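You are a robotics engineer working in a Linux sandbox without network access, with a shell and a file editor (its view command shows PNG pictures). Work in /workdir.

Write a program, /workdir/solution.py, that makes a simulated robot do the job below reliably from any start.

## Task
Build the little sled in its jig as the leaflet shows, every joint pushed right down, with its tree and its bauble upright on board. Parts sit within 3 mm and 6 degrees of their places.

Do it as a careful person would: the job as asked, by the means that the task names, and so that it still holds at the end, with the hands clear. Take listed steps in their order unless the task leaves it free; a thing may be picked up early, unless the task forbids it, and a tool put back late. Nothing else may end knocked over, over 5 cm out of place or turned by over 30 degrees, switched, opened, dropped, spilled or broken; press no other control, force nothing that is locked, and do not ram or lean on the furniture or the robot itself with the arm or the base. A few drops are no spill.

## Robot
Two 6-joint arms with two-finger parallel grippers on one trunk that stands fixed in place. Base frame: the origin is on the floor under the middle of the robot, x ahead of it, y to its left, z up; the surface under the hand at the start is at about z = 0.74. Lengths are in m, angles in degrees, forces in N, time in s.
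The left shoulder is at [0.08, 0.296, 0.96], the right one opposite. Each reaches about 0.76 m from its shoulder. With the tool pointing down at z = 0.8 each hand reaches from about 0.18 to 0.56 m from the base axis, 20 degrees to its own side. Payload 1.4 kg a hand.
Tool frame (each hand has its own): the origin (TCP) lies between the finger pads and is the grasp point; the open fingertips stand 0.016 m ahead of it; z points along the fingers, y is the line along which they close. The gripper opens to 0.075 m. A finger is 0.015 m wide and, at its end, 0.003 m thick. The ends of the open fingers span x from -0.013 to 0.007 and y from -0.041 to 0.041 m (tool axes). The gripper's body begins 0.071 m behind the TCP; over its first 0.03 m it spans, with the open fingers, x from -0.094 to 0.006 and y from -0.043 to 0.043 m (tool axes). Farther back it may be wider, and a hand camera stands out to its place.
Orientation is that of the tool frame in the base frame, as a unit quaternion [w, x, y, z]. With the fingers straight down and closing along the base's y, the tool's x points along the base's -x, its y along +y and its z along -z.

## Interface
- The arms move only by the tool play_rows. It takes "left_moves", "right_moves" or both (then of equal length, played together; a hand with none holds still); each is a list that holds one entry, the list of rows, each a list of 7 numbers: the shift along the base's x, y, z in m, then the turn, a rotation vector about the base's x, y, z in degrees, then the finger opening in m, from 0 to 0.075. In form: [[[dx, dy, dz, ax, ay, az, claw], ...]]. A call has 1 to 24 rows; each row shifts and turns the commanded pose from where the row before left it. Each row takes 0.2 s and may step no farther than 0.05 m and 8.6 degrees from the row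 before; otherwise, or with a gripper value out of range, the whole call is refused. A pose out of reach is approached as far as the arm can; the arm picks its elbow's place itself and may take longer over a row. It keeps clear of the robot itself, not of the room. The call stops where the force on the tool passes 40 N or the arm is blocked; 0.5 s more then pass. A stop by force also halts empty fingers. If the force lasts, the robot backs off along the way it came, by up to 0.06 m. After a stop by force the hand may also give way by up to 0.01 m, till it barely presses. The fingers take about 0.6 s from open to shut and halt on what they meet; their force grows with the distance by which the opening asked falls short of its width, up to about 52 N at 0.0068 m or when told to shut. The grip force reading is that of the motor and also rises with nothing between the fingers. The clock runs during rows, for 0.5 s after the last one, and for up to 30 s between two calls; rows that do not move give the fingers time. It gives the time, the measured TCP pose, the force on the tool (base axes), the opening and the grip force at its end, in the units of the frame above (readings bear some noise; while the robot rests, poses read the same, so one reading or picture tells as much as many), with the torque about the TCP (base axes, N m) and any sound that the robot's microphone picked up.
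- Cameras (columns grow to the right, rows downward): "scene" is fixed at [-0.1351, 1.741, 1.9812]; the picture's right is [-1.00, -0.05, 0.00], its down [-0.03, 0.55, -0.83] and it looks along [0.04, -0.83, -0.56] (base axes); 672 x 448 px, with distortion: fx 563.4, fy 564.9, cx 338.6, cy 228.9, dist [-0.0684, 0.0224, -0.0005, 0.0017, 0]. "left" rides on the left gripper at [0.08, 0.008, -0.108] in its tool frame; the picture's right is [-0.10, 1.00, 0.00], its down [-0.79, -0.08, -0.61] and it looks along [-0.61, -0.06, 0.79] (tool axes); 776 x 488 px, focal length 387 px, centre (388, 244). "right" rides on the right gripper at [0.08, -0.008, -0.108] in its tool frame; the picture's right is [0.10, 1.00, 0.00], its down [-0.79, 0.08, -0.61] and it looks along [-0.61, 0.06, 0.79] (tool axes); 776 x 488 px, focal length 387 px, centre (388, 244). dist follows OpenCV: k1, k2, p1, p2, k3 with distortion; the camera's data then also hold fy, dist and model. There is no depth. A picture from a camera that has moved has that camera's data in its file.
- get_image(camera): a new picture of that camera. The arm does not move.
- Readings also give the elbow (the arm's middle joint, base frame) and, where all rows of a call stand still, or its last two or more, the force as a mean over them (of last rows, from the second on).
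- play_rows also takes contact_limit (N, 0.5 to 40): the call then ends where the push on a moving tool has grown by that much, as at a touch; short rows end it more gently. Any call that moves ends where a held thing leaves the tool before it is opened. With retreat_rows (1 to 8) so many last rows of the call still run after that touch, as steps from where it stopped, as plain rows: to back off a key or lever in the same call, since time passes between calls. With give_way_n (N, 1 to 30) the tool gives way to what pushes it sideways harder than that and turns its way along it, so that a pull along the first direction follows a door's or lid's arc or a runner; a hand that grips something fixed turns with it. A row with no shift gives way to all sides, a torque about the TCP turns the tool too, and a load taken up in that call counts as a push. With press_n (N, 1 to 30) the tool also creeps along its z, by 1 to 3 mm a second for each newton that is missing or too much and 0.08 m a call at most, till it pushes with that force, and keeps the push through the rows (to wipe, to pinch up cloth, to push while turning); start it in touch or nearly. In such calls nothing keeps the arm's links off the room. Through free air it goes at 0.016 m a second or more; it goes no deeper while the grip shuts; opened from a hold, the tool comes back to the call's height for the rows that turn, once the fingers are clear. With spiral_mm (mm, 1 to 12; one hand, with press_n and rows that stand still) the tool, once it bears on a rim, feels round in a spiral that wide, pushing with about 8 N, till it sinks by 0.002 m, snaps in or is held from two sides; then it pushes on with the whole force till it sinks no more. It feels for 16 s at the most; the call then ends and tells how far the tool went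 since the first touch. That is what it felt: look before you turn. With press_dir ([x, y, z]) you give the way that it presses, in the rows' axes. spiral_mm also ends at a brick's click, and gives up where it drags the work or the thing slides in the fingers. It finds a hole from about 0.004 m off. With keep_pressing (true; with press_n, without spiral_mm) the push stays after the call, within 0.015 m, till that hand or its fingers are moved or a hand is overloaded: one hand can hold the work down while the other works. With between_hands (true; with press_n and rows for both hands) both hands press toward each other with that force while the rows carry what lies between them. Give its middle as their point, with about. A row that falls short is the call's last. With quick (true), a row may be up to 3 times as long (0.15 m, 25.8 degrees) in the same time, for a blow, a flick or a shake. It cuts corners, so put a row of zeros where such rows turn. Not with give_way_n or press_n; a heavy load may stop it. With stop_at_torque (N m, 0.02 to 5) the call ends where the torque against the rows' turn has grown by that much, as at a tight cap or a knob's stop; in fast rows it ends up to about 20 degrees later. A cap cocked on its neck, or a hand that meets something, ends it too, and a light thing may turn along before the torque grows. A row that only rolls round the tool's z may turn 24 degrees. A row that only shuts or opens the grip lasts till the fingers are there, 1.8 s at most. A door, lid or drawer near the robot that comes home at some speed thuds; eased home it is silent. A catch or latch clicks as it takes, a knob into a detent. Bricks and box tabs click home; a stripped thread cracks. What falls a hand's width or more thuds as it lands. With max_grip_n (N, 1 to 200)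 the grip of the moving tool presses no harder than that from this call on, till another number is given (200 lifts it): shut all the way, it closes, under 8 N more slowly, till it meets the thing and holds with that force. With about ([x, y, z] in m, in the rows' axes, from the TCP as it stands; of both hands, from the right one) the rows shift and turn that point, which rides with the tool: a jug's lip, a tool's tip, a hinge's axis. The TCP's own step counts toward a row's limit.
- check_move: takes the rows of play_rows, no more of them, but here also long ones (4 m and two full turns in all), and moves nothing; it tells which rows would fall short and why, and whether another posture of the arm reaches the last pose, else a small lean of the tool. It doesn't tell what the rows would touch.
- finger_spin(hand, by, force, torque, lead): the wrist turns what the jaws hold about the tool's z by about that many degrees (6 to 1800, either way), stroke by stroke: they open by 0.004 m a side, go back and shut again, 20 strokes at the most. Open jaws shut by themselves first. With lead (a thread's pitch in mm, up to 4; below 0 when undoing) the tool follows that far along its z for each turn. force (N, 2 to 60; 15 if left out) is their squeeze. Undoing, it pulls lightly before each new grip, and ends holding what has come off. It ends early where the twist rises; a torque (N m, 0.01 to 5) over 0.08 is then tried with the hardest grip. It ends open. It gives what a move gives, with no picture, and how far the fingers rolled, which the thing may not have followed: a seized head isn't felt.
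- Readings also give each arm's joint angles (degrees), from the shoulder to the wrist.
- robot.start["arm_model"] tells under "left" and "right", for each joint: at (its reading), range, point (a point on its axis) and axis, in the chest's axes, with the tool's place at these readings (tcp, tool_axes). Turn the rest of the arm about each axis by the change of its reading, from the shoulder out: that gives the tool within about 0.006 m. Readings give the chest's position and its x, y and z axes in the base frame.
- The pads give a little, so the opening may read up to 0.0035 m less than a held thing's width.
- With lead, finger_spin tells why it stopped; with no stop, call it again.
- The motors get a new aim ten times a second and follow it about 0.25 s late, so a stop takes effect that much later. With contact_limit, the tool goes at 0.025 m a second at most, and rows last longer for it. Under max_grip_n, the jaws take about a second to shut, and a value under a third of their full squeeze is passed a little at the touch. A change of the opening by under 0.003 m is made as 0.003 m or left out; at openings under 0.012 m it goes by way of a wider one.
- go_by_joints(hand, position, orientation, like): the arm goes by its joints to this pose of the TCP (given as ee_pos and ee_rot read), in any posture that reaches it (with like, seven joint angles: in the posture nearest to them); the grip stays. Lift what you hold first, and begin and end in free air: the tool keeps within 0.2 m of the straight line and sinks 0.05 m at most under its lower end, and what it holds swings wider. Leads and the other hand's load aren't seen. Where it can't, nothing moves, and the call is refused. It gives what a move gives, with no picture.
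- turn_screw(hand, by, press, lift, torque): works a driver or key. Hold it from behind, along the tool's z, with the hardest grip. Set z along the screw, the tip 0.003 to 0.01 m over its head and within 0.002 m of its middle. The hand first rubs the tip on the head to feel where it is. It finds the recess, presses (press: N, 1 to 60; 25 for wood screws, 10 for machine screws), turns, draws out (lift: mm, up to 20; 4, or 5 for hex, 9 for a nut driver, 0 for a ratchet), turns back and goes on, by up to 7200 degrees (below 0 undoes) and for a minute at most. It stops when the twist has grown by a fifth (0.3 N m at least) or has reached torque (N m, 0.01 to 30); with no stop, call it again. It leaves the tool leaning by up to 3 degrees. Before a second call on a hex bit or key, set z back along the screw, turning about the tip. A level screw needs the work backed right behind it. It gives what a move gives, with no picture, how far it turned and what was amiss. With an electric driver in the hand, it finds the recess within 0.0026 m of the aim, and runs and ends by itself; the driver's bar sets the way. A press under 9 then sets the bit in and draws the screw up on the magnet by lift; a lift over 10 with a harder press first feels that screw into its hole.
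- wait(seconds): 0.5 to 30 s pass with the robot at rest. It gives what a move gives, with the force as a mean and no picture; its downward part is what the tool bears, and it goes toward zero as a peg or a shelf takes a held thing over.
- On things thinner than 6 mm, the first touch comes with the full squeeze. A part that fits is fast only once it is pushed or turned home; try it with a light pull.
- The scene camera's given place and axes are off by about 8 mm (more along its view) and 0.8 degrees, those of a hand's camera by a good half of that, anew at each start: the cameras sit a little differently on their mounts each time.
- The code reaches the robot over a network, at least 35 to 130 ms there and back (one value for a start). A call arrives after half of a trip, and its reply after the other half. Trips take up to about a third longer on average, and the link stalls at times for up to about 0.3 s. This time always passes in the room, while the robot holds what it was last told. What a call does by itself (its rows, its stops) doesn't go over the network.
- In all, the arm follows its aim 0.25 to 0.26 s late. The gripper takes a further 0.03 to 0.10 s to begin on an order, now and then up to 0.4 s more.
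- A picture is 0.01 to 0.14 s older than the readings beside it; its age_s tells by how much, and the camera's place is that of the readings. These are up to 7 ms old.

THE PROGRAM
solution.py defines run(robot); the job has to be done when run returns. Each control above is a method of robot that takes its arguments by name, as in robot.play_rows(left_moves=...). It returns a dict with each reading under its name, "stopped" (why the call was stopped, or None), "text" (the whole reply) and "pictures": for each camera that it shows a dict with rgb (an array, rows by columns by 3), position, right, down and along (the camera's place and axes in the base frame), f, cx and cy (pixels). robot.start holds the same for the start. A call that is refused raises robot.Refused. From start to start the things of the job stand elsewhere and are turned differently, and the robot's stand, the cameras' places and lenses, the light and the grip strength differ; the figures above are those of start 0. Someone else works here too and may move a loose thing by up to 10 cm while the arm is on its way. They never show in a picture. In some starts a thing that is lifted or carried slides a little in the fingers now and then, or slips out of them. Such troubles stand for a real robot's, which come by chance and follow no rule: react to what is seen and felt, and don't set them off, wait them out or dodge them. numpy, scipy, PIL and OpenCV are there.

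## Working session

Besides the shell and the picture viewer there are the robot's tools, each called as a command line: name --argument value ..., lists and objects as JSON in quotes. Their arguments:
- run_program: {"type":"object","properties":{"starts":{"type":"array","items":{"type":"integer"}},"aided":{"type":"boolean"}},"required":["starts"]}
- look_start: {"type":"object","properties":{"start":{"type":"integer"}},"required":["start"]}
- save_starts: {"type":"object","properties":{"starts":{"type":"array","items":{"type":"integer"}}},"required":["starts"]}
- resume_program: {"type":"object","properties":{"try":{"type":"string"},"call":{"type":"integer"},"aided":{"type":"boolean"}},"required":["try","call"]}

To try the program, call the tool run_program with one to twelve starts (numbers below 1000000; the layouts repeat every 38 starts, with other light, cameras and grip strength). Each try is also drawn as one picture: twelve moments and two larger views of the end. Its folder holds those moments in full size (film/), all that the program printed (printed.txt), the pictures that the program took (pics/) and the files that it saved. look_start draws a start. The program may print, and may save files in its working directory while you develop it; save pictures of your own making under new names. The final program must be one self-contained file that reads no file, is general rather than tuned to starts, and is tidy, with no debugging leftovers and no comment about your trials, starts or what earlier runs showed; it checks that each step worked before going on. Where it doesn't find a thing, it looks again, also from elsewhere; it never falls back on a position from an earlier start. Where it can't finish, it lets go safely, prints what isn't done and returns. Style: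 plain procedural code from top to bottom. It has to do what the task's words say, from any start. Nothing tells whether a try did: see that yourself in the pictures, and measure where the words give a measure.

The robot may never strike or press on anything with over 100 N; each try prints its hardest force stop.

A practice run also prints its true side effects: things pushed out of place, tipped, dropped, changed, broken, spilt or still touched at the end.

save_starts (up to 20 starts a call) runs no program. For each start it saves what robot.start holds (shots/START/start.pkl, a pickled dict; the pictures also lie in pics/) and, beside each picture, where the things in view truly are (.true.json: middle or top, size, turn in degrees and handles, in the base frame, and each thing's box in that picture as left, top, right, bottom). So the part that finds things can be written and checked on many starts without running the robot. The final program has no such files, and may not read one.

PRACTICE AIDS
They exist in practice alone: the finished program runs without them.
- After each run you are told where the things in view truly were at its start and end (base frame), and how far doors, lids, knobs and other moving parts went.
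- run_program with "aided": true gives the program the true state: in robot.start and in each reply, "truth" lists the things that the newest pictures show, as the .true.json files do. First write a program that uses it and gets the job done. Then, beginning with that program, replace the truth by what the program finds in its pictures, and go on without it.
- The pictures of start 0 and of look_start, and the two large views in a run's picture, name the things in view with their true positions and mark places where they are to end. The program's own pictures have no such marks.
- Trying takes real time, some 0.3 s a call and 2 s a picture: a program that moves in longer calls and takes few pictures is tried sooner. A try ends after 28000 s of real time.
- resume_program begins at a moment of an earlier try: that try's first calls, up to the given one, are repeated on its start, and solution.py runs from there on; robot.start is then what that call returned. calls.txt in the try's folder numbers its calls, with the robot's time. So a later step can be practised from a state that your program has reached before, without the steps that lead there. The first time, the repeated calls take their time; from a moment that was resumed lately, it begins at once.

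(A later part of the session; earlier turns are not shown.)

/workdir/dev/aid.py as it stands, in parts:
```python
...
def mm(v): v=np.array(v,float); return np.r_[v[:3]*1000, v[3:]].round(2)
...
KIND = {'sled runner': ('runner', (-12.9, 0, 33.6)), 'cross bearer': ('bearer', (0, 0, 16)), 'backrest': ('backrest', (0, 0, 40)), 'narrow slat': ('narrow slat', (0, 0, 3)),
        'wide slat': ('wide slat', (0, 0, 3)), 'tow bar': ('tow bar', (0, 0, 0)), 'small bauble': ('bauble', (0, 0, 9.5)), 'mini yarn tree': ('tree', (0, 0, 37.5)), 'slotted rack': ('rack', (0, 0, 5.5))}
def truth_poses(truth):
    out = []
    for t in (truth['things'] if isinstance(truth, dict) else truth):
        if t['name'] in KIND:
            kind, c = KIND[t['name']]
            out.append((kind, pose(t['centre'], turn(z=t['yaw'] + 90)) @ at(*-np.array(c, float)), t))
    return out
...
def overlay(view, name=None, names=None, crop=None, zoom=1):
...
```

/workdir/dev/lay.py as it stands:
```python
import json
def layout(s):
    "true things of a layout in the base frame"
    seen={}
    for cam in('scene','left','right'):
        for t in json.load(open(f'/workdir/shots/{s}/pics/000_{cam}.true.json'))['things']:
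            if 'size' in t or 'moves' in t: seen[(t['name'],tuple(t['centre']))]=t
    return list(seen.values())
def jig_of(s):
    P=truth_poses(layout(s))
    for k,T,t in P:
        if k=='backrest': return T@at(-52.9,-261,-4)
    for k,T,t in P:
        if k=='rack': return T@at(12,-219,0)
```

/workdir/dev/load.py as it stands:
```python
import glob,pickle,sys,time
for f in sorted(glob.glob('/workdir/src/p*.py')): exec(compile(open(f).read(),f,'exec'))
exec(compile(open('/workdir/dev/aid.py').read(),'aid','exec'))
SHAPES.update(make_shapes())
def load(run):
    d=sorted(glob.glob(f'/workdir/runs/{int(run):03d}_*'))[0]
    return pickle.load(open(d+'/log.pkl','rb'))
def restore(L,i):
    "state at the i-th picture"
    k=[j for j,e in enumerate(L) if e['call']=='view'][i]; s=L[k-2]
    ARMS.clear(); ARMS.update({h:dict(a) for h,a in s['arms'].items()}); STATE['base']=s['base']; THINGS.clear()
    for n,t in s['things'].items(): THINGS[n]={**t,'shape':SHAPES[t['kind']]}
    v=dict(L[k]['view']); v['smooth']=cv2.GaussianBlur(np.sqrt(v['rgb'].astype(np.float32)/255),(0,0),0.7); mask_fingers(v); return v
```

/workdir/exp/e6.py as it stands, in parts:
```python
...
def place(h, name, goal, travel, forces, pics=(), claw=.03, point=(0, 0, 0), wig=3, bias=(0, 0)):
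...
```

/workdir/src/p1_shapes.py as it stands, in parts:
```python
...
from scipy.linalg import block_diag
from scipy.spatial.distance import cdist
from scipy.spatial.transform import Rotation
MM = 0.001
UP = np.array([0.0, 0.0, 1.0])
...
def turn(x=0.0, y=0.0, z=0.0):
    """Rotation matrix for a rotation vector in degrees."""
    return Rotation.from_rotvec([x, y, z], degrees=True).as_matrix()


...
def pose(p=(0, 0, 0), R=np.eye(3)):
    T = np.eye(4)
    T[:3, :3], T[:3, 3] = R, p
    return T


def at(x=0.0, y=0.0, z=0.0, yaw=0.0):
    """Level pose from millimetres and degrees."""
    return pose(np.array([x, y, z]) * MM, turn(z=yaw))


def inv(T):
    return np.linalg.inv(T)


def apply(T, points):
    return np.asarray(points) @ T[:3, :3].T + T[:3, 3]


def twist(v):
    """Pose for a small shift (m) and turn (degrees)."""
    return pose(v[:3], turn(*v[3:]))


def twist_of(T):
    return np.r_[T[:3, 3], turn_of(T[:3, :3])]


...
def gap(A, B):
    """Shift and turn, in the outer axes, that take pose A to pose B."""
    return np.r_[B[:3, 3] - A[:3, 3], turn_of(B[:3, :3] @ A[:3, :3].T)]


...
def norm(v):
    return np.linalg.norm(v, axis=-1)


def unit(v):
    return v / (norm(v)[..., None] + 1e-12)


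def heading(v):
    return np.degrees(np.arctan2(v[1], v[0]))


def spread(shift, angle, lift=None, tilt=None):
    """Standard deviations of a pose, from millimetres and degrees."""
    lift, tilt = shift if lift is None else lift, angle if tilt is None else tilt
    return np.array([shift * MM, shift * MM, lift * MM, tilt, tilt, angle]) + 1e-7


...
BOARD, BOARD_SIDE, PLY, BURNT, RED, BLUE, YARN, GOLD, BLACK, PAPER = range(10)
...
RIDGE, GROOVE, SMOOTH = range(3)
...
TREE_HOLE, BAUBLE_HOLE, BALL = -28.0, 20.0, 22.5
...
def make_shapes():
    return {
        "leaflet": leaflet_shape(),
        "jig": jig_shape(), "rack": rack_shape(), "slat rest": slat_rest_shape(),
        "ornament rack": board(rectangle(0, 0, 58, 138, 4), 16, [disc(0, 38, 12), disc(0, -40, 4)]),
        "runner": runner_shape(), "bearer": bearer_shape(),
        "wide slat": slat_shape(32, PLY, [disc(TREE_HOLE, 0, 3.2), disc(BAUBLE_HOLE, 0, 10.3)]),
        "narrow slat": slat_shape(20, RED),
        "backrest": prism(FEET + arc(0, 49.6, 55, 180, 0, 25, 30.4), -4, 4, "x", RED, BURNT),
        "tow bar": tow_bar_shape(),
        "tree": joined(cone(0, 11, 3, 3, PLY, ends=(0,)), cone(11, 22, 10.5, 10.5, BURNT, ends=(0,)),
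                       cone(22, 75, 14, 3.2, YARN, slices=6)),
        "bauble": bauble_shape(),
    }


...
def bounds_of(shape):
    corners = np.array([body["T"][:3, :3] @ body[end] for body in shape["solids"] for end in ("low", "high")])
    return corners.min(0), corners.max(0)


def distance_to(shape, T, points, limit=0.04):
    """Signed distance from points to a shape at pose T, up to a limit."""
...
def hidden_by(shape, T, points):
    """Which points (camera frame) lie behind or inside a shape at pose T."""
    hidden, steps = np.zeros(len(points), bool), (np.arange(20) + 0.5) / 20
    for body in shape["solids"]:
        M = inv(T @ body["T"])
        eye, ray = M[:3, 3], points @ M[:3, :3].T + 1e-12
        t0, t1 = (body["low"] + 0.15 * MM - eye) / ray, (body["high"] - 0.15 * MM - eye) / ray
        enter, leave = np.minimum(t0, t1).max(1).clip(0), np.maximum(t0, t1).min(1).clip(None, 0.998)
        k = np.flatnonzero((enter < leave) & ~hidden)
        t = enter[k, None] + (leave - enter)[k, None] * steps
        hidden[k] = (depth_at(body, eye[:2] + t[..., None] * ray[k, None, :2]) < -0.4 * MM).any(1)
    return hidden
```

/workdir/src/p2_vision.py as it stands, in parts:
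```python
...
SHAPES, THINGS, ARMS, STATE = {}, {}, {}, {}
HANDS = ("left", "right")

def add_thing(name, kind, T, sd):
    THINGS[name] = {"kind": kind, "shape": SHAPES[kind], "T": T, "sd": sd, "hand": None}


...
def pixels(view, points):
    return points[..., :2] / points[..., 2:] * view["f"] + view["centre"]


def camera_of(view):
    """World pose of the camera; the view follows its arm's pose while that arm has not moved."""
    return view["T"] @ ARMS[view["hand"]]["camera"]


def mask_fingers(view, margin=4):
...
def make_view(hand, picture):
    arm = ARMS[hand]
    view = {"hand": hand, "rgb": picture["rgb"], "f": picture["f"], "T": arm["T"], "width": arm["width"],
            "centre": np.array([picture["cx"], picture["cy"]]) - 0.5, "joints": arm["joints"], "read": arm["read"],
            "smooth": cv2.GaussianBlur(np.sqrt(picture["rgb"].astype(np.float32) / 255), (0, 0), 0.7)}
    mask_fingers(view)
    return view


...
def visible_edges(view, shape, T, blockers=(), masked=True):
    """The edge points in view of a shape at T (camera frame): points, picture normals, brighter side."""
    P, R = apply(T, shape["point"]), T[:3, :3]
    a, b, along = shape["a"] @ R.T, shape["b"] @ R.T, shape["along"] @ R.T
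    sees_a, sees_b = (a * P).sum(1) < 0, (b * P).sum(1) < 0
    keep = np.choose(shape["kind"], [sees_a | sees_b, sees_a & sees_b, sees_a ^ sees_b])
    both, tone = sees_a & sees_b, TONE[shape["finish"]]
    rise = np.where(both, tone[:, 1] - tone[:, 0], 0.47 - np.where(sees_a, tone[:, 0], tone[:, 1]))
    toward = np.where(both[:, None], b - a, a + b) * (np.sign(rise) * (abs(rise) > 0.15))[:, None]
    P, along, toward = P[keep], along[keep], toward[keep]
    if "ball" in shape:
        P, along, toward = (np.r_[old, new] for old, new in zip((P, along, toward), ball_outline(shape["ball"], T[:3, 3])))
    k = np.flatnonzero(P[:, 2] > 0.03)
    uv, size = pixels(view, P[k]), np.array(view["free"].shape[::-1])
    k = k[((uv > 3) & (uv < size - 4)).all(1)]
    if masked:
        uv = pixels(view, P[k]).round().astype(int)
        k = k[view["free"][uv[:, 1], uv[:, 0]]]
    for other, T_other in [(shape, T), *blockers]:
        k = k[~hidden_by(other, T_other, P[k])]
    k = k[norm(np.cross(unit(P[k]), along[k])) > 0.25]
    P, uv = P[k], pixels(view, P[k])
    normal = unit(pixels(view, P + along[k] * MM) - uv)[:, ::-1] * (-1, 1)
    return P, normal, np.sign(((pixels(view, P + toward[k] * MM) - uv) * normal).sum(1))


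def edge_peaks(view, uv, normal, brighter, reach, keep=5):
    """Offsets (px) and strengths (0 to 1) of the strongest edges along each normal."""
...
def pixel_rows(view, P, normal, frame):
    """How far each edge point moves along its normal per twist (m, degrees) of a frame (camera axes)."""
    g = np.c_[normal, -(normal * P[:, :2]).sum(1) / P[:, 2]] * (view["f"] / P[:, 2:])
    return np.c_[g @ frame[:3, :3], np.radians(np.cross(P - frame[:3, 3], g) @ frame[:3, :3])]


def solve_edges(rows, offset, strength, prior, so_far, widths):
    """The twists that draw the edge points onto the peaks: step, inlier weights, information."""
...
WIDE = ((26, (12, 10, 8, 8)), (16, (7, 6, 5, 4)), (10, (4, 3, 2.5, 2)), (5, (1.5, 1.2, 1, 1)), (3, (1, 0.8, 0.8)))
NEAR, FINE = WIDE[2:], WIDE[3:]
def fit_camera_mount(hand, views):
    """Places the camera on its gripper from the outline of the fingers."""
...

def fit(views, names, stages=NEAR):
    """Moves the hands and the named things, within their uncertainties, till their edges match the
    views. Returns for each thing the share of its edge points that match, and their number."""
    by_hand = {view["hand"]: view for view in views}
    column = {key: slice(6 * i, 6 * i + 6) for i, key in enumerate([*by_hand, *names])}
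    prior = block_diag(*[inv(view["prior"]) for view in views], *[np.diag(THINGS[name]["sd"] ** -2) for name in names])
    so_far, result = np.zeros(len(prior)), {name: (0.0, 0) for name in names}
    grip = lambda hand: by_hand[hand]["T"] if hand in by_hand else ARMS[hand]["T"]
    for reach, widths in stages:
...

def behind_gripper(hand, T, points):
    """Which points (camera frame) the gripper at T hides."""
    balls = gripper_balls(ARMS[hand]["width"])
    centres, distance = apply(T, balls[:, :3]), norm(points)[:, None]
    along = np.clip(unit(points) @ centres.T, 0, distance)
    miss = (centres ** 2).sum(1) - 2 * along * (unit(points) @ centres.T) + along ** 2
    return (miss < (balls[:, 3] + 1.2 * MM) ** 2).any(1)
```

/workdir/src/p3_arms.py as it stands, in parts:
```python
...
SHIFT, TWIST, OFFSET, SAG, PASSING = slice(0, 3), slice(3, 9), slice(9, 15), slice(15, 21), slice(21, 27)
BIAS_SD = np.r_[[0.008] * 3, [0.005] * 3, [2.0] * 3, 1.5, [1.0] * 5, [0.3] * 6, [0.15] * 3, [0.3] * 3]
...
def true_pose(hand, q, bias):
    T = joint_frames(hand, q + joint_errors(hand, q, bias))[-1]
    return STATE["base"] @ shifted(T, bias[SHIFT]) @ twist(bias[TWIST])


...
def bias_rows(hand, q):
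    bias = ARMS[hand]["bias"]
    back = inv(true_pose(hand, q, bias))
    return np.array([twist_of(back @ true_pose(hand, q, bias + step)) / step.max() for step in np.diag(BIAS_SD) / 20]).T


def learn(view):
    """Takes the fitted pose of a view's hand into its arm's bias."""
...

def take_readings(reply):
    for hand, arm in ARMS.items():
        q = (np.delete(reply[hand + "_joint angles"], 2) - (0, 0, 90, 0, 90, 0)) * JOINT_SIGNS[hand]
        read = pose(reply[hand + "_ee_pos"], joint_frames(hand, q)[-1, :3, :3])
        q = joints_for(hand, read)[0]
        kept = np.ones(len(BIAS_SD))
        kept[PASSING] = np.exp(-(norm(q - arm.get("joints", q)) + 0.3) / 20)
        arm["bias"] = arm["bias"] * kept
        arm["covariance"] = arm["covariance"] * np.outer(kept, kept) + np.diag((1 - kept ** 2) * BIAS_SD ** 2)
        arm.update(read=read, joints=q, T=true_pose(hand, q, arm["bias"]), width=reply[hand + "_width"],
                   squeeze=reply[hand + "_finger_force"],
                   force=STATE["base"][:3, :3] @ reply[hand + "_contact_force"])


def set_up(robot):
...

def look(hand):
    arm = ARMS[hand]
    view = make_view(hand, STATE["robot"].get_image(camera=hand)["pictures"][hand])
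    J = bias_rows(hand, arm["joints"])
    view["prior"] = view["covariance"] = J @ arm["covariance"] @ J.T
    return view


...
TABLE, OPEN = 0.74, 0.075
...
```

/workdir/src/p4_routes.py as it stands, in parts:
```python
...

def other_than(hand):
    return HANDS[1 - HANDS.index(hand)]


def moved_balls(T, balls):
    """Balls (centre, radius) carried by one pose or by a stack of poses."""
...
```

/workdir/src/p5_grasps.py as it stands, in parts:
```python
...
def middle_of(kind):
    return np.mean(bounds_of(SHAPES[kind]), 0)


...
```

View /workdir/pics/a.png

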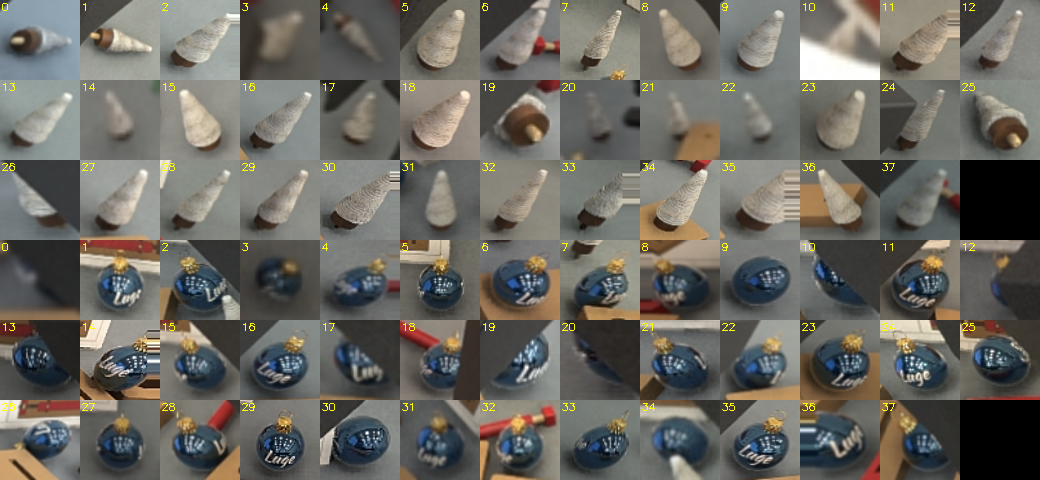

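```bash
cd /workdir; python3 - <<'E'
s=open('src/p2_vision.py').read()
i=s.index('def fit(views'); j=s.index('def behind_gripper')
s=s[:i]+'''def edges_in_sight(view, name, places, grips):
    """The edge points of a thing that neither other things nor the other gripper hide."""
    to_camera, other = inv(camera_of(view)), other_than(view["hand"])
    scene = {n: (THINGS[n]["shape"], to_camera @ T) for n, T in places.items()}
    P, normal, brighter = visible_edges(view, *scene[name], [scene[n] for n in scene if n != name])
    k = ~behind_gripper(other, to_camera @ grips.get(other, view["other"]), P)
    return P[k], normal[k], brighter[k]


def fit(views, names, stages=NEAR):
    """Moves the views and the named things, within their uncertainties, till the edges match the
    pictures. Returns for each thing the share of its edge points that match, and their number."""
    column = [slice(6 * i, 6 * i + 6) for i in range(len(views) + len(names))]
    of_thing, of_hand = dict(zip(names, column[len(views):])), {v["hand"]: c for v, c in zip(views, column)}
    prior = block_diag(*[inv(view["prior"]) for view in views], *[np.diag(THINGS[name]["sd"] ** -2) for name in names])
    so_far, result = np.zeros(len(prior)), {name: (0.0, 0) for name in names}
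    for reach, widths in stages:
        rows, peaks, owners = [], [], []
        grips = {view["hand"]: view["T"] for view in views if view["joints"] is ARMS[view["hand"]]["joints"]}
        places = {name: grips.get(t["hand"], ARMS[t["hand"]]["T"]) @ t["in_hand"] if t["hand"] else t["T"]
                  for name, t in THINGS.items()}
        for (view, of_view), name in product(zip(views, column), names):
            P, normal, brighter = edges_in_sight(view, name, places, grips if view["hand"] in grips else {})
            if len(P) < 5:
                continue
            holder, to_camera, J = THINGS[name]["hand"], inv(camera_of(view)), np.zeros((len(P), len(prior)))
            frame = places[name] @ inv(THINGS[name]["in_hand"]) if holder else pose(places[name][:3, 3])
            J[:, of_thing[name]] = pixel_rows(view, P, normal, to_camera @ frame)
            if holder in of_hand:
                J[:, of_hand[holder]] = J[:, of_thing[name]]
            J[:, of_view] -= pixel_rows(view, P, normal, to_camera @ view["T"])
            rows.append(J)
            peaks.append(edge_peaks(view, pixels(view, P), normal, brighter, reach))
            owners += [name] * len(P)
        if not rows:
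            return result
        step, inlier, information = solve_edges(np.vstack(rows), *np.concatenate(peaks, 1), prior, so_far, widths)
        so_far += step
        for view, of_view in zip(views, column):
            view["T"] = view["T"] @ twist(step[of_view])
        for name in names:
            thing, move = THINGS[name], twist(step[of_thing[name]])
            if thing["hand"]:
                thing["in_hand"] = move @ thing["in_hand"]
            else:
                thing["T"] = pose(thing["T"][:3, 3]) @ move @ pose(R=thing["T"][:3, :3])
    covariance = inv(information + prior)
    for view, of_view in zip(views, column):
        view["covariance"] = covariance[of_view, of_view]
    for name in names:
        mine = inlier[np.array(owners) == name]
        result[name] = (mine.mean() if len(mine) else 0.0, len(mine))
    return result


'''+s[j:]
s=s.replace('''"joints": arm["joints"], "read": arm["read"],
''','''"joints": arm["joints"],
            "other": ARMS[other_than(hand)]["T"],
''')
s=s.replace('''def add_thing(''','''def other_than(hand):
    return HANDS[1 - HANDS.index(hand)]


def add_thing(''')
s=s.replace('''    for other, T_other in [(shape, T), *blockers]:
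        k = k[~hidden_by(other, T_other, P[k])]
''','''    for other, T_other in [(shape, T), *blockers]:
        k = k[~hidden_by(other, T_other, P[k])] if len(k) else k
''')
open('src/p2_vision.py','w').write(s)
s=open('src/p4_routes.py').read()
s=s.replace('''def other_than(hand):
    return HANDS[1 - HANDS.index(hand)]


''','')
open('src/p4_routes.py','w').write(s)
s=open('src/p1_shapes.py').read()
s=s.replace('''        k = np.flatnonzero((enter < leave) & ~hidden)
''','''        k = np.flatnonzero((enter < leave) & ~hidden)
        if not len(k):
            continue
''')
open('src/p1_shapes.py','w').write(s)
s=open('src/p3_arms.py').read()
s=s.replace('''def look(hand):
    arm = ARMS[hand]
    view = make_view(hand, STATE["robot"].get_image(camera=hand)["pictures"][hand])
    J = bias_rows(hand, arm["joints"])
    view["prior"] = view["covariance"] = J @ arm["covariance"] @ J.T
    return view
''','''def expect(view):
    """Puts a view where its arm's readings and bias say that it was taken."""
    arm, J = ARMS[view["hand"]], bias_rows(view["hand"], view["joints"])
    view["T"] = true_pose(view["hand"], view["joints"], arm["bias"])
    view["prior"] = view["covariance"] = J @ arm["covariance"] @ J.T
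    return view


def look(hand):
    return expect(make_view(hand, STATE["robot"].get_image(camera=hand)["pictures"][hand]))
''')
s=s.replace('''def take_readings(reply):''','''def forget(hand, q_before, q):
    """The passing errors fade as the arm moves."""
    arm, kept = ARMS[hand], np.ones(len(BIAS_SD))
    kept[PASSING] = np.exp(-(norm(q - q_before) + 0.3) / 20)
    arm["bias"] = arm["bias"] * kept
    arm["covariance"] = arm["covariance"] * np.outer(kept, kept) + np.diag((1 - kept ** 2) * BIAS_SD ** 2)


def take_readings(reply):''')
s=s.replace('''        kept = np.ones(len(BIAS_SD))
        kept[PASSING] = np.exp(-(norm(q - arm.get("joints", q)) + 0.3) / 20)
        arm["bias"] = arm["bias"] * kept
        arm["covariance"] = arm["covariance"] * np.outer(kept, kept) + np.diag((1 - kept ** 2) * BIAS_SD ** 2)
        arm.update(read''','''        forget(hand, arm.get("joints", q), q)
        arm.update(read''')
open('src/p3_arms.py','w').write(s)
E
cat > src/p6_find.py <<'E'

# ---------------------------------------------------------------- finding things
# Many poses of a shape are scored against the colours and the edges of several views at once; the
# best ones are fitted and then judged by how well their edges and colours match.

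WOODEN, REDDISH, BLUISH, WHITE, GOLDEN, BARE = range(6)
COLOUR_OF = np.array([WOODEN, WOODEN, WOODEN, WOODEN, REDDISH, BLUISH, WHITE, GOLDEN, BARE, WHITE])
HOLDERS = {"jig": 16, "rack": 11, "slat rest": 13, "ornament rack": 16}
SEATS = {
    "runner": ("rack", [at(2.4, -40, 4), at(2.4, -85, 4)]),
    "bearer": ("rack", [at(-15, 42, 4), at(-85, 42, 4)]),
    "backrest": ("rack", [at(65, 42, 4)]),
    "wide slat": ("slat rest", [at(0, 0, 13), at(0, 0, 13, 180)]),
    "narrow slat": ("slat rest", [at(0, -60, 13), at(0, 60, 13)]),
    "tree": ("ornament rack", [at(0, -40, 5)]),
}


def ramp(x, low, high):
    return np.clip((x - low) / (high - low), 0, 1)


def sample(view, points):
    """Rows and columns of points (camera frame) in a picture, and which of them are in sight."""
    uv = np.nan_to_num(pixels(view, points)).clip(-1, 2000) + 0.5
    rows, columns = view["free"].shape
    v, u = uv[..., 1].astype(int).clip(0, rows - 1), uv[..., 0].astype(int).clip(0, columns - 1)
    return v, u, (points[..., 2] > 0.05) & (uv > 0).all(-1) & (uv < (columns, rows)).all(-1) & view["free"][v, u]


def table_grid(step, low=(0.2, -0.75), high=(0.8, 0.55)):
    """Points of the table's plane, in the world frame."""
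    x, y = np.meshgrid(*[np.arange(a, b, step) for a, b in zip(low, high)])
    return apply(STATE["base"], np.c_[x.ravel(), y.ravel(), np.full(x.size, TABLE)]) * (1, 1, 0)


def study(view):
    """Adds to a view how much each pixel has of each colour, and its distance from edges of each direction."""
    if "colours" in view:
        return view
    logs, arm = np.log(cv2.GaussianBlur(view["rgb"], (0, 0), 0.8) + np.float32(8)), ARMS[view["hand"]]
    v, u, seen = sample(view, apply(inv(camera_of(view)), table_grid(0.005, (0.25, -0.4), (0.65, 0.45))))
    grey = logs[v[seen], u[seen]]
    grey = grey[(abs(grey[:, 0] - grey[:, 2] + 0.1) < 0.3) & (abs(grey[:, 0] - grey[:, 1]) < 0.2) & (grey[:, 1] > 4)]
    if len(grey) > 200 or "grey" not in arm:
        arm["grey"] = np.median(grey, 0) if len(grey) else np.full(3, 4.8)
    r, g, b = np.moveaxis(logs - arm["grey"], -1, 0)
    red, dull = ramp(r - g, 0.55, 0.8), 1 - ramp(np.maximum(abs(r - b), abs(r - g) * 2), 0.12, 0.25)
    view["colours"] = (255 * np.array([
        ramp(r - b, 0.15, 0.35) * ramp(g - b, 0.03, 0.15) * (1 - red), red, ramp(b - r, 0.1, 0.35),
        ramp(r + g, 0.05, 0.3) * (1 - ramp(abs(r - b), 0.35, 0.5)), ramp(g - b, 0.45, 0.75) * (1 - red),
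        dull * ramp(g, -0.5, -0.3) * (1 - ramp(g, 0.2, 0.35))])).astype(np.uint8)
    dx, dy = (cv2.Sobel(view["smooth"] * 400, cv2.CV_32F, *order) for order in ((1, 0), (0, 1)))
    channel = np.argmax(dx ** 2 + dy ** 2, -1)[..., None]
    dx, dy = (np.take_along_axis(d, channel, -1)[..., 0] for d in (dx, dy))
    edge = (cv2.Canny(dx.astype(np.int16), dy.astype(np.int16), 25, 55, L2gradient=True) > 0) & view["free"]
    direction = np.arctan2(dx, -dy) / np.pi * 8
    view["edges"] = np.array([cv2.distanceTransform((~(edge & (abs((direction - k + 4) % 8 - 4) < 0.85))).astype(np.uint8),
                                                    cv2.DIST_L2, 3).clip(0, 60) * 4 for k in range(8)], np.uint8)
    return view


def colour_spots(shape, count):
    """Points just inside a shape, with their colours."""
    points = shape["point"] - (shape["a"] + shape["b"]) * (0.02 if PAPER in shape["finish"] else 1.8 * MM)
    colours = COLOUR_OF[shape["finish"][:, 0]]
    if "ball" in shape:
        ball = unit(np.random.default_rng(0).normal(size=(2 * len(points), 3))) * shape["ball"] * 0.85
        points, colours = np.r_[ball, points * (0.6, 0.6, 1)], np.r_[np.full(len(ball), BLUISH), colours]
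    k = np.linspace(0, len(points) - 1, count).astype(int)
    return points[k], colours[k]


def carried(T, vectors, shift=1):
    return vectors.astype(np.float32) @ np.swapaxes(T[:, :3, :3], 1, 2) + T[:, None, :3, 3] * shift


def colour_score(shape, poses, views, count):
    points, colours = colour_spots(shape, count)
    total, seen_total = 0, 0.4 * count
    for view in views:
        T = (inv(camera_of(view)) @ poses).astype(np.float32)
        P = carried(T, points)
        v, u, seen = sample(view, P)
        if "ball" in shape:
            seen &= (colours == BLUISH) | (((P - T[:, None, :3, 3]) * unit(P)).sum(-1) < 0.012)
        total, seen_total = total + (view["colours"][colours, v, u] * seen).sum(1) / 255, seen_total + seen.sum(1)
    return total / seen_total


def edge_score(shape, poses, views, count, slack):
    k = np.linspace(0, len(shape["point"]) - 1, count).astype(int)
    total, seen_total = 0, 0.25 * count
    for view in views:
        T = (inv(camera_of(view)) @ poses).astype(np.float32)
        P, along = carried(T, shape["point"][k]), carried(T, shape["along"][k], 0)
        sees_a, sees_b = ((carried(T, shape[face][k], 0) * P).sum(-1) < 0 for face in "ab")
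        v, u, seen = sample(view, P)
        seen &= np.where(shape["kind"][k] == SMOOTH, sees_a ^ sees_b, sees_a | sees_b)
        d = along[..., :2] - P[..., :2] * along[..., 2:] / P[..., 2:]
        direction = np.round(np.arctan2(d[..., 1], d[..., 0]) / np.pi * 8).astype(int) % 8
        miss = view["edges"][direction, v, u] / (4 * (0.7 + slack * view["f"] / P[..., 2].clip(0.05)))
        total, seen_total = total + (np.exp(-0.5 * miss ** 2) * seen).sum(1), seen_total + seen.sum(1)
    return total / seen_total


def score(shape, poses, views, count, slack):
    parts = [colour_score(shape, some, views, count // 2 + 20 * ("ball" in shape)) *
             (0.2 + edge_score(shape, some, views, count, slack) * ("ball" not in shape))
             for some in np.array_split(poses, len(poses) // 4000 + 1)]
    return np.concatenate(parts)


def best_views(views, point, count):
    """The views that show most of the surroundings of a point, from nearest."""
    around = point + np.array(list(product((-0.04, 0, 0.04), (-0.04, 0, 0.04), (0, 0.02))))
    local = [apply(inv(camera_of(view)), around) for view in views]
    worth = [sample(view, P)[2].mean() / max(norm(P).mean(), 0.25) for view, P in zip(views, local)]
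    return [views[i] for i in np.argsort(worth)[::-1][:count] if worth[i] > 0]


def support_under(points):
    height = np.zeros(len(points))
    for name, top in HOLDERS.items():
        if name in THINGS:
            local, (low, high) = apply(inv(THINGS[name]["T"]), points), bounds_of(SHAPES[name])
            height[((local > low) & (local < high))[:, :2].all(1)] = top * MM
    return height


def rests_to_try(kind):
    if kind == "bauble":
        return [(BALL + lift, turn(y=a)) for a in (0, 25, 50, 75, 100, 120) for lift in (0, -3.5)]
    return [(height, R) for height, R, _ in RESTS.get(kind, [(0, turn(), 0)])]


def poses_to_try(kind, views, spots, turn_step):
    """Resting poses over the spots at which the views show the thing's colour."""
    points, colours = colour_spots(SHAPES[kind], 200)
    k = norm(points - points.mean(0)).argmin()
    anchor, poses = points[k] * (kind != "bauble"), []
    for height, R in rests_to_try(kind):
        places = spots + UP * (height * MM + (R @ anchor)[2])
        total, seen_total = 0, 0.3
        for view in views:
            v, u, seen = sample(view, apply(inv(camera_of(view)), places))
            total, seen_total = total + cv2.dilate(view["colours"][colours[k]], np.ones((7, 7)))[v, u] * seen / 255, seen_total + seen
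        places = places[total / seen_total > 0.5]
        upright = SYMMETRIES.get(kind) is SPINS and R[2, 2] > 0.99
        for yaw in np.arange(0, 360, 360 if upright else turn_step):
            T = np.tile(pose(R=turn(z=yaw) @ R), (len(places), 1, 1))
            T[:, :3, 3] = places - T[:, :3, :3] @ anchor
            poses.append(T)
    return np.concatenate(poses)


def jittered(T, middle, sd, dice, count=250):
    moves = np.tile(np.eye(4), (count, 1, 1))
    steps = dice.normal(size=(count, 6)) * sd * (np.arange(count) > 0)[:, None]
    moves[:, :3, :3] = Rotation.from_rotvec(steps[:, 3:], degrees=True).as_matrix()
    centre = apply(T, middle)
    moves[:, :3, 3] = steps[:, :3] + centre - moves[:, :3, :3] @ centre
    return moves @ T


def alike(kind, A, B, within):
    """Whether two poses of a shape put it in much the same place."""
    points = SHAPES[kind]["point"][::7]
    return cdist(apply(A, points), apply(B, points)).min(1).max() < within + 3 * MM


def best_poses(kind, poses, views, slack, count, freedom):
    """The best few distinct poses, each polished by trying its neighbours."""
    shape, dice, found = SHAPES[kind], np.random.default_rng(0), []
    if len(poses) > 3000:
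        poses = poses[np.argsort(-score(shape, poses, views, 24, slack * 1.3))[:3000]]
    for T in poses[np.argsort(-score(shape, poses, views, 120, slack))[:150]] if len(poses) else ():
        if len(found) < count and not any(alike(kind, T, other, 2 * slack) for other in found):
            found.append(T)
    for i, T in enumerate(found):
        near = best_views(views, apply(T, middle_of(kind)), 5)
        for share in (1, 0.6, 0.3) if near else ():
            tries = jittered(found[i], middle_of(kind) * (kind != "bauble"), freedom * share, dice)
            found[i] = tries[score(shape, tries, near, 120, slack * share).argmax()]
    return found


def overlaps(name):
    thing = THINGS[name]
    inner = apply(thing["T"], colour_spots(thing["shape"], 150)[0])
    inside = np.any([distance_to(t["shape"], t["T"], inner, 0.01) < 0.5 * MM for n, t in THINGS.items()
                     if n != name and not t["hand"]], 0)
    return np.mean(inside) > 0.12


def judge(name, kind, T, views, sd, stages=NEAR):
    """Fits one guess and says how good it is, from 0 to 1; the views stay as they were."""
    add_thing(name, kind, T, sd)
    near = [dict(view) for view in best_views(views, apply(T, middle_of(kind)), 4)]
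    share, count = fit(near, [name], stages)[name] if near else (0, 0)
    thing, bad = THINGS[name], overlaps(name)
    del THINGS[name]
    colour = colour_score(thing["shape"], thing["T"][None], near, 100)[0] if near else 0
    return share * count / (count + 10) * ramp(colour, 0.1, 0.45) * (not bad), thing["T"]


def find(name, kind, views, poses, slack=3 * MM, good=0.6, count=5, freedom=spread(3, 4, 0, 0), sd=spread(4, 4, 1, 1)):
    """Looks for a thing at the given poses and enters it if the pictures bear it out."""
    guesses = best_poses(kind, poses, views, slack, count, freedom)
    quality, T = max([judge(name, kind, T, views, sd) for T in guesses], key=lambda r: r[0], default=(0, None))
    STATE["quality"] = quality
    if quality > good:
        add_thing(name, kind, T, sd)
    return quality > good
E
cat > dev/t10.py <<'E'
exec(open('/workdir/dev/load.py').read()); exec(open('/workdir/dev/lay.py').read())
class R0: pass
def survey_views(s):
    r=R0(); r.start=pickle.load(open(f'/workdir/shots/{s}/start.pkl','rb')); THINGS.clear()
    keep=dict(SHAPES); set_up(r); SHAPES.update(keep)
    L=pickle.load(open(f'runs/014_start{s}/log.pkl','rb')); V=[]
    for k,e in enumerate(L):
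        if e['call']=='view':
            v=dict(e['view']); v['smooth']=cv2.GaussianBlur(np.sqrt(v['rgb'].astype(np.float32)/255),(0,0),0.7); mask_fingers(v)
            v['other']=L[k-2]['arms'][other_than(v['hand'])]['T']; V.append(v)
    return V
if __name__=='__main__':
  for s in map(int,sys.argv[1:]):
    V=survey_views(s); t0=time.time()
    m=[fit_camera_mount(h,[v for v in V if v['hand']==h][::2]) for h in HANDS]
    for v in V: study(expect(v))
    t1=time.time(); J=STATE['base']@jig_of(s); out=[]
    for i in (3,4,5,7,9,10):
        v=V[i]; P=poses_to_try('jig',[v],table_grid(.012),6)
        G=best_poses('jig',P,[v],.007,4,spread(8,4,12,2))
        res=[judge('jig','jig',T@F,[v],spread(0,0),WIDE) for T in G for F in (np.eye(4),at(-6,yaw=180)) if (T@F)[0,0]>0]
        q,T=max(res,key=lambda r:r[0],default=(0,np.eye(4)))
        out.append('%d: %.2f %s'%(i,q,mm(gap(J,T))[[0,1,2,5]].round().astype(int).tolist()))
    print(s,np.round(m,2),'%.0f %.0f'%(t1-t0,time.time()-t1),*out,flush=True)
E
python3 dev/t10.py 0 3 7 10 13 14 19 25 31 34
```

```text
0 [0.98 0.96] 1 3 3: 0.98 [38, 19, 7, 3] 4: 0.99 [38, 30, 3, 3] 5: 0.45 [-85, 252, -25, -87] 7: 0.25 [-1, -233, -9, 1] 9: 0.98 [32, 7, 7, -1] 10: 0.98 [31, 15, 3, -2]
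3 [0.98 0.99] 1 3 3: 0.97 [9, 25, 0, 6] 4: 0.99 [-2, 23, 2, 3] 5: 0.98 [-4, 20, 3, 3] 7: 0.20 [-12, -174, -17, 3] 9: 0.98 [27, 48, 5, 2] 10: 0.99 [18, 41, 11, 3]
7 [1.   0.95] 1 3 3: 0.98 [-8, 4, -7, -2] 4: 0.99 [-19, 16, -4, -3] 5: 0.40 [-120, 201, -23, -82] 7: 0.36 [-168, -164, -12, -89] 9: 0.99 [-10, 9, -2, -9] 10: 0.99 [-12, 10, -4, -8]
10 [0.92 0.98] 1 3 3: 0.97 [74, 31, -1, 9] 4: 0.98 [75, 37, -1, 8] 5: 0.43 [-23, 258, -23, 90] 7: 0.26 [34, -170, -6, 4] 9: 0.98 [76, 34, 2, 6] 10: 0.99 [64, 30, 0, 2]
13 [0.98 0.98] 1 3 3: 0.20 [352, -32, -9, 13] 4: 0.98 [3, 41, 6, 2] 5: 0.42 [-68, 244, 5, 90] 7: 0.22 [320, 82, 0, 16] 9: 0.98 [33, 56, -14, -1] 10: 0.99 [23, 38, -5, 1]
14 [0.98 0.97] 1 3 3: 0.97 [-12, 19, 4, 0] 4: 0.42 [-17, 136, -4, 2] 5: 0.64 [-76, 178, -7, -91] 7: 0.84 [-12, 39, -4, -2] 9: 0.93 [-17, 34, 2, -3] 10: 0.95 [-17, 38, 4, -1]
19 [0.97 0.98] 1 3 3: 0.17 [332, -22, -28, -95] 4: 0.98 [21, 31, -8, -9] 5: 0.97 [11, 35, -1, -8] 7: 0.23 [415, -10, 14, -2] 9: 0.95 [78, 82, 1, -12] 10: 0.87 [61, 60, 22, -6]
25 [0.98 0.97] 1 3 3: 0.15 [259, 8, 13, -82] 4: 0.98 [-44, 38, 0, -3] 5: 0.98 [-44, 42, -11, -4] 7: 0.35 [17, -78, -3, 69] 9: 0.98 [3, 54, -7, -7] 10: 0.99 [-3, 36, 0, -8]
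31 [0.68 0.91] 1 4 3: 0.28 [382, 458, -12, 103] 4: 0.43 [173, 192, -25, 90] 5: 0.99 [17, -3, -3, 9] 7: 0.98 [20, 1, -3, 8] 9: 0.31 [196, 153, -12, 1] 10: 0.99 [18, -8, -1, 9]
34 [0.98 0.95] 1 3 3: 0.97 [23, -1, -6, 5] 4: 0.99 [11, 3, 2, 2] 5: 0.52 [-77, 224, -7, -88] 7: 0.31 [-6, -86, -12, -89] 9: 0.98 [12, 12, 4, 0] 10: 0.99 [12, 16, -4, -2]
```

```bash
cd /workdir; sed -i 's/^from scipy.spatial.distance/from scipy.optimize import least_squares\nfrom scipy.spatial.distance/' src/p1_shapes.py
cat > src/p7_survey.py <<'E'

# ---------------------------------------------------------------- taking stock

PARTS = {"runner": 2, "bearer": 2, "wide slat": 1, "narrow slat": 2, "backrest": 1, "tow bar": 1, "tree": 1, "bauble": 1}
FIXED = spread(0, 0)


def grip_by_jig(view):
    """The grip's pose relative to the jig, from one view and an arm that is not calibrated yet; or None."""
    poses = poses_to_try("jig", [study(view)], table_grid(0.012), 6)
    guesses = [T @ flip for T in best_poses("jig", poses, [view], 7 * MM, 4, spread(8, 4, 12, 2))
               for flip in (at(), at(-6, yaw=180)) if (T @ flip)[0, 0] > 0]
    quality, T = max([judge("jig", "jig", T, [view], spread(30, 6), WIDE) for T in guesses], key=lambda r: r[0], default=(0, None))
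    if quality < 0.8:
        return None
    add_thing("jig", "jig", T, FIXED)
    fit([view], ["jig"], WIDE)
    del THINGS["jig"]
    return inv(T) @ view["T"]


def calibrate(sightings):
    """Places the robot relative to the jig, and finds the arms' biases, from views with the grips' poses."""
    size = PASSING.start

    def misses(x):
        STATE["base"] = inv(pose((x[0], x[1], TABLE), turn(z=x[2])))
        for i, hand in enumerate(HANDS):
            ARMS[hand]["bias"] = np.r_[x[3 + i * size:][:size], np.zeros(6)] * BIAS_SD
        return np.concatenate([x[3:], *[twist_of(inv(true_pose(view["hand"], view["joints"], ARMS[view["hand"]]["bias"])) @ T)
                                        / spread(1.5, 0.4) for view, T in sightings]])

    view, T = sightings[0]
    jig = inv(STATE["base"]) @ view["T"] @ inv(T)
    misses(least_squares(misses, np.r_[jig[:2, 3], heading(jig[:, 0]), np.zeros(2 * size)], x_scale="jac", max_nfev=15).x)
    add_thing("jig", "jig", at(), FIXED)


def learn_from(views, names):
    """Goes through the views in their order and learns the arms' biases anew from the named things."""
    for hand, arm in ARMS.items():
        arm["covariance"], last = np.diag(BIAS_SD ** 2), arm["joints"]
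        for view in views:
            if view["hand"] == hand:
                forget(hand, last, view["joints"])
                last, result = view["joints"], fit([expect(view)], names, WIDE[1:])
                count = sum(n for _, n in result.values())
                if count > 80 and sum(share * n for share, n in result.values()) > 0.7 * count:
                    learn(view)
                else:
                    expect(view)
        forget(hand, last, arm["joints"])
        arm["T"] = true_pose(hand, arm["joints"], arm["bias"])


def names_of(kind):
    return [kind if PARTS.get(kind, 1) == 1 else f"{kind} {i + 1}" for i in range(PARTS.get(kind, 1))]


def find_on_table(name, kind, views, spots, **options):
    """Looks for a thing in its holder's seats, then on the bare table around the spots."""
    holder, seats = SEATS.get(kind, (None, ()))
    if holder in THINGS and find(name, kind, views, THINGS[holder]["T"] @ np.array(seats), **options):
        return True
    spots = spots[support_under(spots) == 0]
    return find(name, kind, views, poses_to_try(kind, views, spots, 6 if kind not in ("tree", "bauble") else 15), **options)


def take_stock(views):
    """Enters whatever the views show and is not known yet."""
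    if "leaflet" not in THINGS:
        poses = np.array([at(x, y, 0, yaw) for x in range(110, 290, 8) for y in range(-120, 121, 8) for yaw in range(-15, 16, 2)])
        find("leaflet", "leaflet", views, poses, 5 * MM, 0.3, 3, spread(5, 1.5, 0, 0))
        print('leaflet', round(STATE['quality'], 2), end=' ')
    for kind in ("rack", "slat rest", "ornament rack", *PARTS):
        for name in names_of(kind):
            if name not in THINGS:
                t0 = time.time()
                find_on_table(name, kind, views, table_grid(0.005 if kind in PARTS else 0.008), good=0.6 if kind in PARTS else 0.4)
                print(name[:4], '%.2f/%.0fs' % (STATE['quality'], time.time() - t0), end=' ')
E
cat > dev/t11.py <<'E'
exec(open('/workdir/dev/t10.py').read().split("if __name__")[0])
def report(s):
    J=inv(jig_of(s)); out=[]
    for k,T,t in truth_poses(layout(s)):
        c=apply(J,t['centre']); C=np.array(KIND[t['name']][1])*MM
        e=[(apply(x['T'],C)-c)*1000 for x in THINGS.values() if x['kind']==k]
        e=min(e,key=norm) if e else None
        if e is None or norm(e)>3.5: out.append('%s %s'%(k,None if e is None else e.round().astype(int).tolist()))
    return out
if __name__=='__main__':
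  for s in map(int,sys.argv[1:]):
    V=survey_views(s); t0=time.time()
    for h in HANDS: fit_camera_mount(h,[v for v in V if v['hand']==h][::2])
    S=[(v,grip_by_jig(expect(v))) for v in V]; S=[x for x in S if x[1] is not None]
    calibrate(S); print('\n',s,len(S),'base err',mm(gap(inv(STATE['base']),jig_of(s)))[[0,1,5]])
    np.save(f'/tmp/bias{s}.npy',[ARMS[h]['bias'] for h in HANDS])
    learn_from(V,['jig']); take_stock(V)
    print('\n  BAD',report(s),'leaflet',mm(twist_of(THINGS['leaflet']['T'])).round() if 'leaflet' in THINGS else None,'%.0fs'%(time.time()-t0),flush=True)
    ims=[cv2.resize(overlay(V[k]),None,fx=.9,fy=.9,interpolation=cv2.INTER_AREA) for k in (2,3,8,9)]
    cv2.imwrite(f'pics/s{s}.png',np.vstack([np.hstack(ims[:2]),np.hstack(ims[2:])]))
E
export OMP_NUM_THREADS=1 OPENBLAS_NUM_THREADS=1; (python3 dev/t11.py 0 3 7 10 13 > /tmp/a.txt 2>&1 &) ; python3 dev/t11.py 14 19 25 31 34 > /tmp/b.txt 2>&1; sleep 15; cat /tmp/a.txt /tmp/b.txt
```

```text
Still running in the background as job /tmp/bash_jobs.1000/19db0c014a2e (pid 3444).
```

```bash
cat /tmp/a.txt /tmp/b.txt; ps aux | grep t11 | head -3
```

```text
 0 9 base err [-35.95 -18.91   2.98]
leaflet 0.38 rack 0.74/13s slat 0.62/11s orna 0.98/8s runn 0.85/0s runn 0.83/1s bear 0.86/45s bear 0.81/46s wide 0.83/0s narr 0.85/0s narr 0.84/0s back 0.92/0s tow  0.73/3s tree 0.83/10s baub 0.54/6s 
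  BAD ['runner [-44, -18, -1]', 'runner [-42, -18, -1]', 'bearer [-36, -25, 0]', 'bearer [-43, -7, 0]', 'backrest [-48, -14, 0]', 'narrow slat [-27, -20, 1]', 'narrow slat [-19, -21, 0]', 'wide slat [-24, -20, 1]', 'tow bar [-21, -8, 0]', 'bauble None', 'tree [-16, -14, 1]', 'rack [-47, -19, 1]'] leaflet [255.  40.  -0.  -0.   0.  -5.] 156s

 3 9 base err [  1.27 -31.58  -3.73]
leaflet 0.43 rack 0.70/17s slat 0.00/12s orna 0.99/11s runn 0.83/0s runn 0.80/0s bear 0.81/0s bear 0.77/68s wide 0.55/24s narr 0.71/4s narr 0.70/4s back 0.85/0s tow  0.82/4s tree 0.85/10s baub 0.57/5s 
  BAD ['runner [11, -31, -1]', 'runner [10, 15, -1]', 'bearer [12, -20, 0]', 'bearer [16, -30, 0]', 'backrest [17, -36, 0]', 'narrow slat [-10, -27, -11]', 'narrow slat [-18, -28, -12]', 'wide slat None', 'tow bar [-14, -41, -1]', 'bauble None', 'tree [-25, -40, 1]'] leaflet [234.  97.  -0.  -0.  -0.  -4.] 174s

 7 9 base err [  6.93 -22.37   8.5 ]
leaflet 0.43 rack 0.71/11s slat 0.00/8s orna 0.99/7s runn 0.90/0s runn 0.89/0s bear 0.91/0s bear 0.86/0s wide 0.62/15s narr 0.70/4s narr 0.64/4s back 0.94/0s tow  0.88/4s tree 0.86/10s baub 0.75/4s 
  BAD ['runner [-17, -21, 0]', 'runner [-10, -21, 0]', 'bearer [-29, -34, 0]', 'bearer [-29, -23, 0]', 'backrest [-30, -11, 0]', 'narrow slat [33, -41, -12]', 'narrow slat [52, -47, -12]', 'wide slat [40, -42, -11]', 'tow bar [29, 4, 0]', 'bauble [55, 0, -15]', 'tree [54, 13, 1]'] leaflet [268.  33.  -0.  -1.  -0.  -3.] 77s

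 10 7 base err [-52.38 -25.77  -7.1 ]
leaflet 0.41 rack 0.68/15s slat 0.65/11s orna 0.98/10s runn 0.83/0s runn 0.80/0s bear 0.78/0s bear 0.79/61s wide 0.87/0s narr 0.94/0s narr 0.93/0s back 0.85/0s tow  0.84/3s tree 0.83/7s baub 0.59/5s 
  BAD ['runner [-32, -26, -1]', 'runner [-32, 18, -1]', 'bearer [-22, -10, 0]', 'bearer [-22, -26, 0]', 'backrest [-22, -36, 0]', 'narrow slat [-71, -19, 1]', 'narrow slat [-84, -27, 0]', 'wide slat [-77, -22, 1]', 'tow bar [-96, -34, -1]', 'bauble None', 'tree [-74, -53, 1]', 'rack [-28, -28, 1]'] leaflet [245. -10.   0.  -1.   0.  -5.] 124s
/workdir/src/p2_vision.py:66: RuntimeWarning: divide by zero encountered in divide
  return points[..., :2] / points[..., 2:] * view["f"] + view["centre"]
/workdir/src/p6_find.py:100: RuntimeWarning: divide by zero encountered in divide
  d = along[..., :2] - P[..., :2] * along[..., 2:] / P[..., 2:]

 13 6 base err [  0.01 -39.36  -1.  ]
leaflet 0.39 rack 0.73/12s slat 0.00/9s orna 0.97/9s runn 0.83/0s runn 0.79/0s bear 0.79/0s bear 0.71/53s wide 0.53/19s narr 0.71/4s narr 0.66/4s back 0.87/0s tow  0.83/4s tree 0.82/12s baub 0.68/4s 
  BAD ['runner [2, -38, -1]', 'runner [2, 7, -1]', 'bearer [5, -39, 0]', 'bearer [4, -38, 0]', 'backrest [3, -40, -1]', 'narrow slat [-3, -36, -10]', 'narrow slat [-5, -36, -11]', 'wide slat None', 'tow bar [-1, -41, -1]', 'bauble [4, -46, 0]', 'tree [-6, -38, 1]'] leaflet [241.  62.  -0.   0.   0.  -2.] 141s

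 14 7 base err [ 16.75 -27.82   1.87]
leaflet 0.4 rack 0.77/15s slat 0.00/11s orna 0.96/12s runn 0.89/0s runn 0.85/0s bear 0.91/70s bear 0.89/71s wide 0.41/23s narr 0.74/5s narr 0.00/5s back 0.92/0s tow  0.91/5s tree 0.62/5s baub 0.56/3s 
  BAD ['runner [8, -26, -1]', 'runner [8, 19, -1]', 'bearer [4, -36, 0]', 'bearer [14, -36, 0]', 'backrest [4, -23, 0]', 'narrow slat [36, -156, -12]', 'narrow slat [33, -35, -12]', 'wide slat None', 'tow bar [31, -22, 0]', 'bauble None', 'tree [293, 451, -26]'] leaflet [224.  94.   0.  -1.  -1. -12.] 238s

 19 7 base err [-26.54 -31.34  10.89]
leaflet 0.53 rack 0.73/10s slat 0.00/7s orna 0.99/7s runn 0.90/0s runn 0.89/0s bear 0.82/0s bear 0.91/39s wide 0.49/15s narr 0.61/4s narr 0.00/4s back 0.95/0s tow  0.59/4s tree 0.57/11s baub 0.58/4s 
  BAD ['runner [-55, -34, -1]', 'runner [-55, 12, -1]', 'bearer [-52, 3, 0]', 'bearer [-69, -35, 0]', 'backrest [-70, -21, 0]', 'narrow slat [0, -44, -12]', 'narrow slat [18, 75, -12]', 'wide slat None', 'tow bar None', 'bauble None', 'tree None'] leaflet [243.  13.  -0.   1.   0.   2.] 116s

 25 7 base err [ 18.26 -29.33   4.54]
leaflet 0.4 rack 0.78/11s slat 0.00/9s orna 0.98/9s runn 0.84/0s runn 0.83/0s bear 0.40/53s bear 0.40/54s wide 0.47/19s narr 0.76/4s narr 0.64/4s back 0.92/0s tow  0.87/4s tree 0.55/10s baub 0.68/4s 
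  BAD ['runner [15, -32, 0]', 'runner [15, 13, 0]', 'bearer None', 'bearer None', 'backrest [9, -26, 0]', 'narrow slat [37, -39, -11]', 'narrow slat [46, -41, -12]', 'wide slat None', 'tow bar [38, -23, -1]', 'bauble [35, -20, 0]', 'tree None', 'rack [12, -32, 1]'] leaflet [245.  45.  -0.  -0.   0.  -1.] 193s

 31 5 base err [-26.62   3.05  -9.17]
leaflet 0.34 rack 0.70/14s slat 0.60/12s orna 0.97/10s runn 0.84/0s runn 0.85/0s bear 0.79/0s bear 0.82/61s wide 0.74/0s narr 0.80/0s narr 0.77/0s back 0.62/0s tow  0.89/3s tree 0.50/12s baub 0.17/48s 
  BAD ['runner [10, -12, -1]', 'runner [3, -12, -1]', 'bearer [19, 20, 0]', 'bearer [23, -13, 0]', 'backrest [22, -25, 0]', 'narrow slat [-32, -6, 0]', 'narrow slat [-51, -7, 0]', 'wide slat [-43, -5, 1]', 'tow bar [-47, -57, 0]', 'bauble None', 'tree None'] leaflet [253.  91.  -0.   1.   1. -14.] 173s

 34 8 base err [-12.03 -20.78  -0.42]
leaflet 0.42 rack 0.75/14s slat 0.00/10s orna 0.90/10s runn 0.88/0s runn 0.85/0s bear 0.88/64s bear 0.87/62s wide 0.64/22s narr 0.77/4s narr 0.00/4s back 0.92/0s tow  0.84/4s tree 0.88/0s baub 0.61/4s 
  BAD ['runner [-11, -13, 0]', 'runner [-11, -14, 0]', 'bearer [-11, -14, 0]', 'bearer [-11, -14, 0]', 'backrest [-11, -14, 0]', 'narrow slat [45, -124, -11]', 'narrow slat [-8, -17, -11]', 'wide slat [-11, -14, -10]', 'tow bar [-7, -15, -1]', 'bauble [-8, -19, 4]', 'tree [-12, -13, 0]', 'rack [-11, -14, 1]'] leaflet [231.  86.  -0.  -0.   1.   0.] 210s
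agent     3584  0.0  0.0   4320  2616 ?        S    14:56   0:00 grep t11
```

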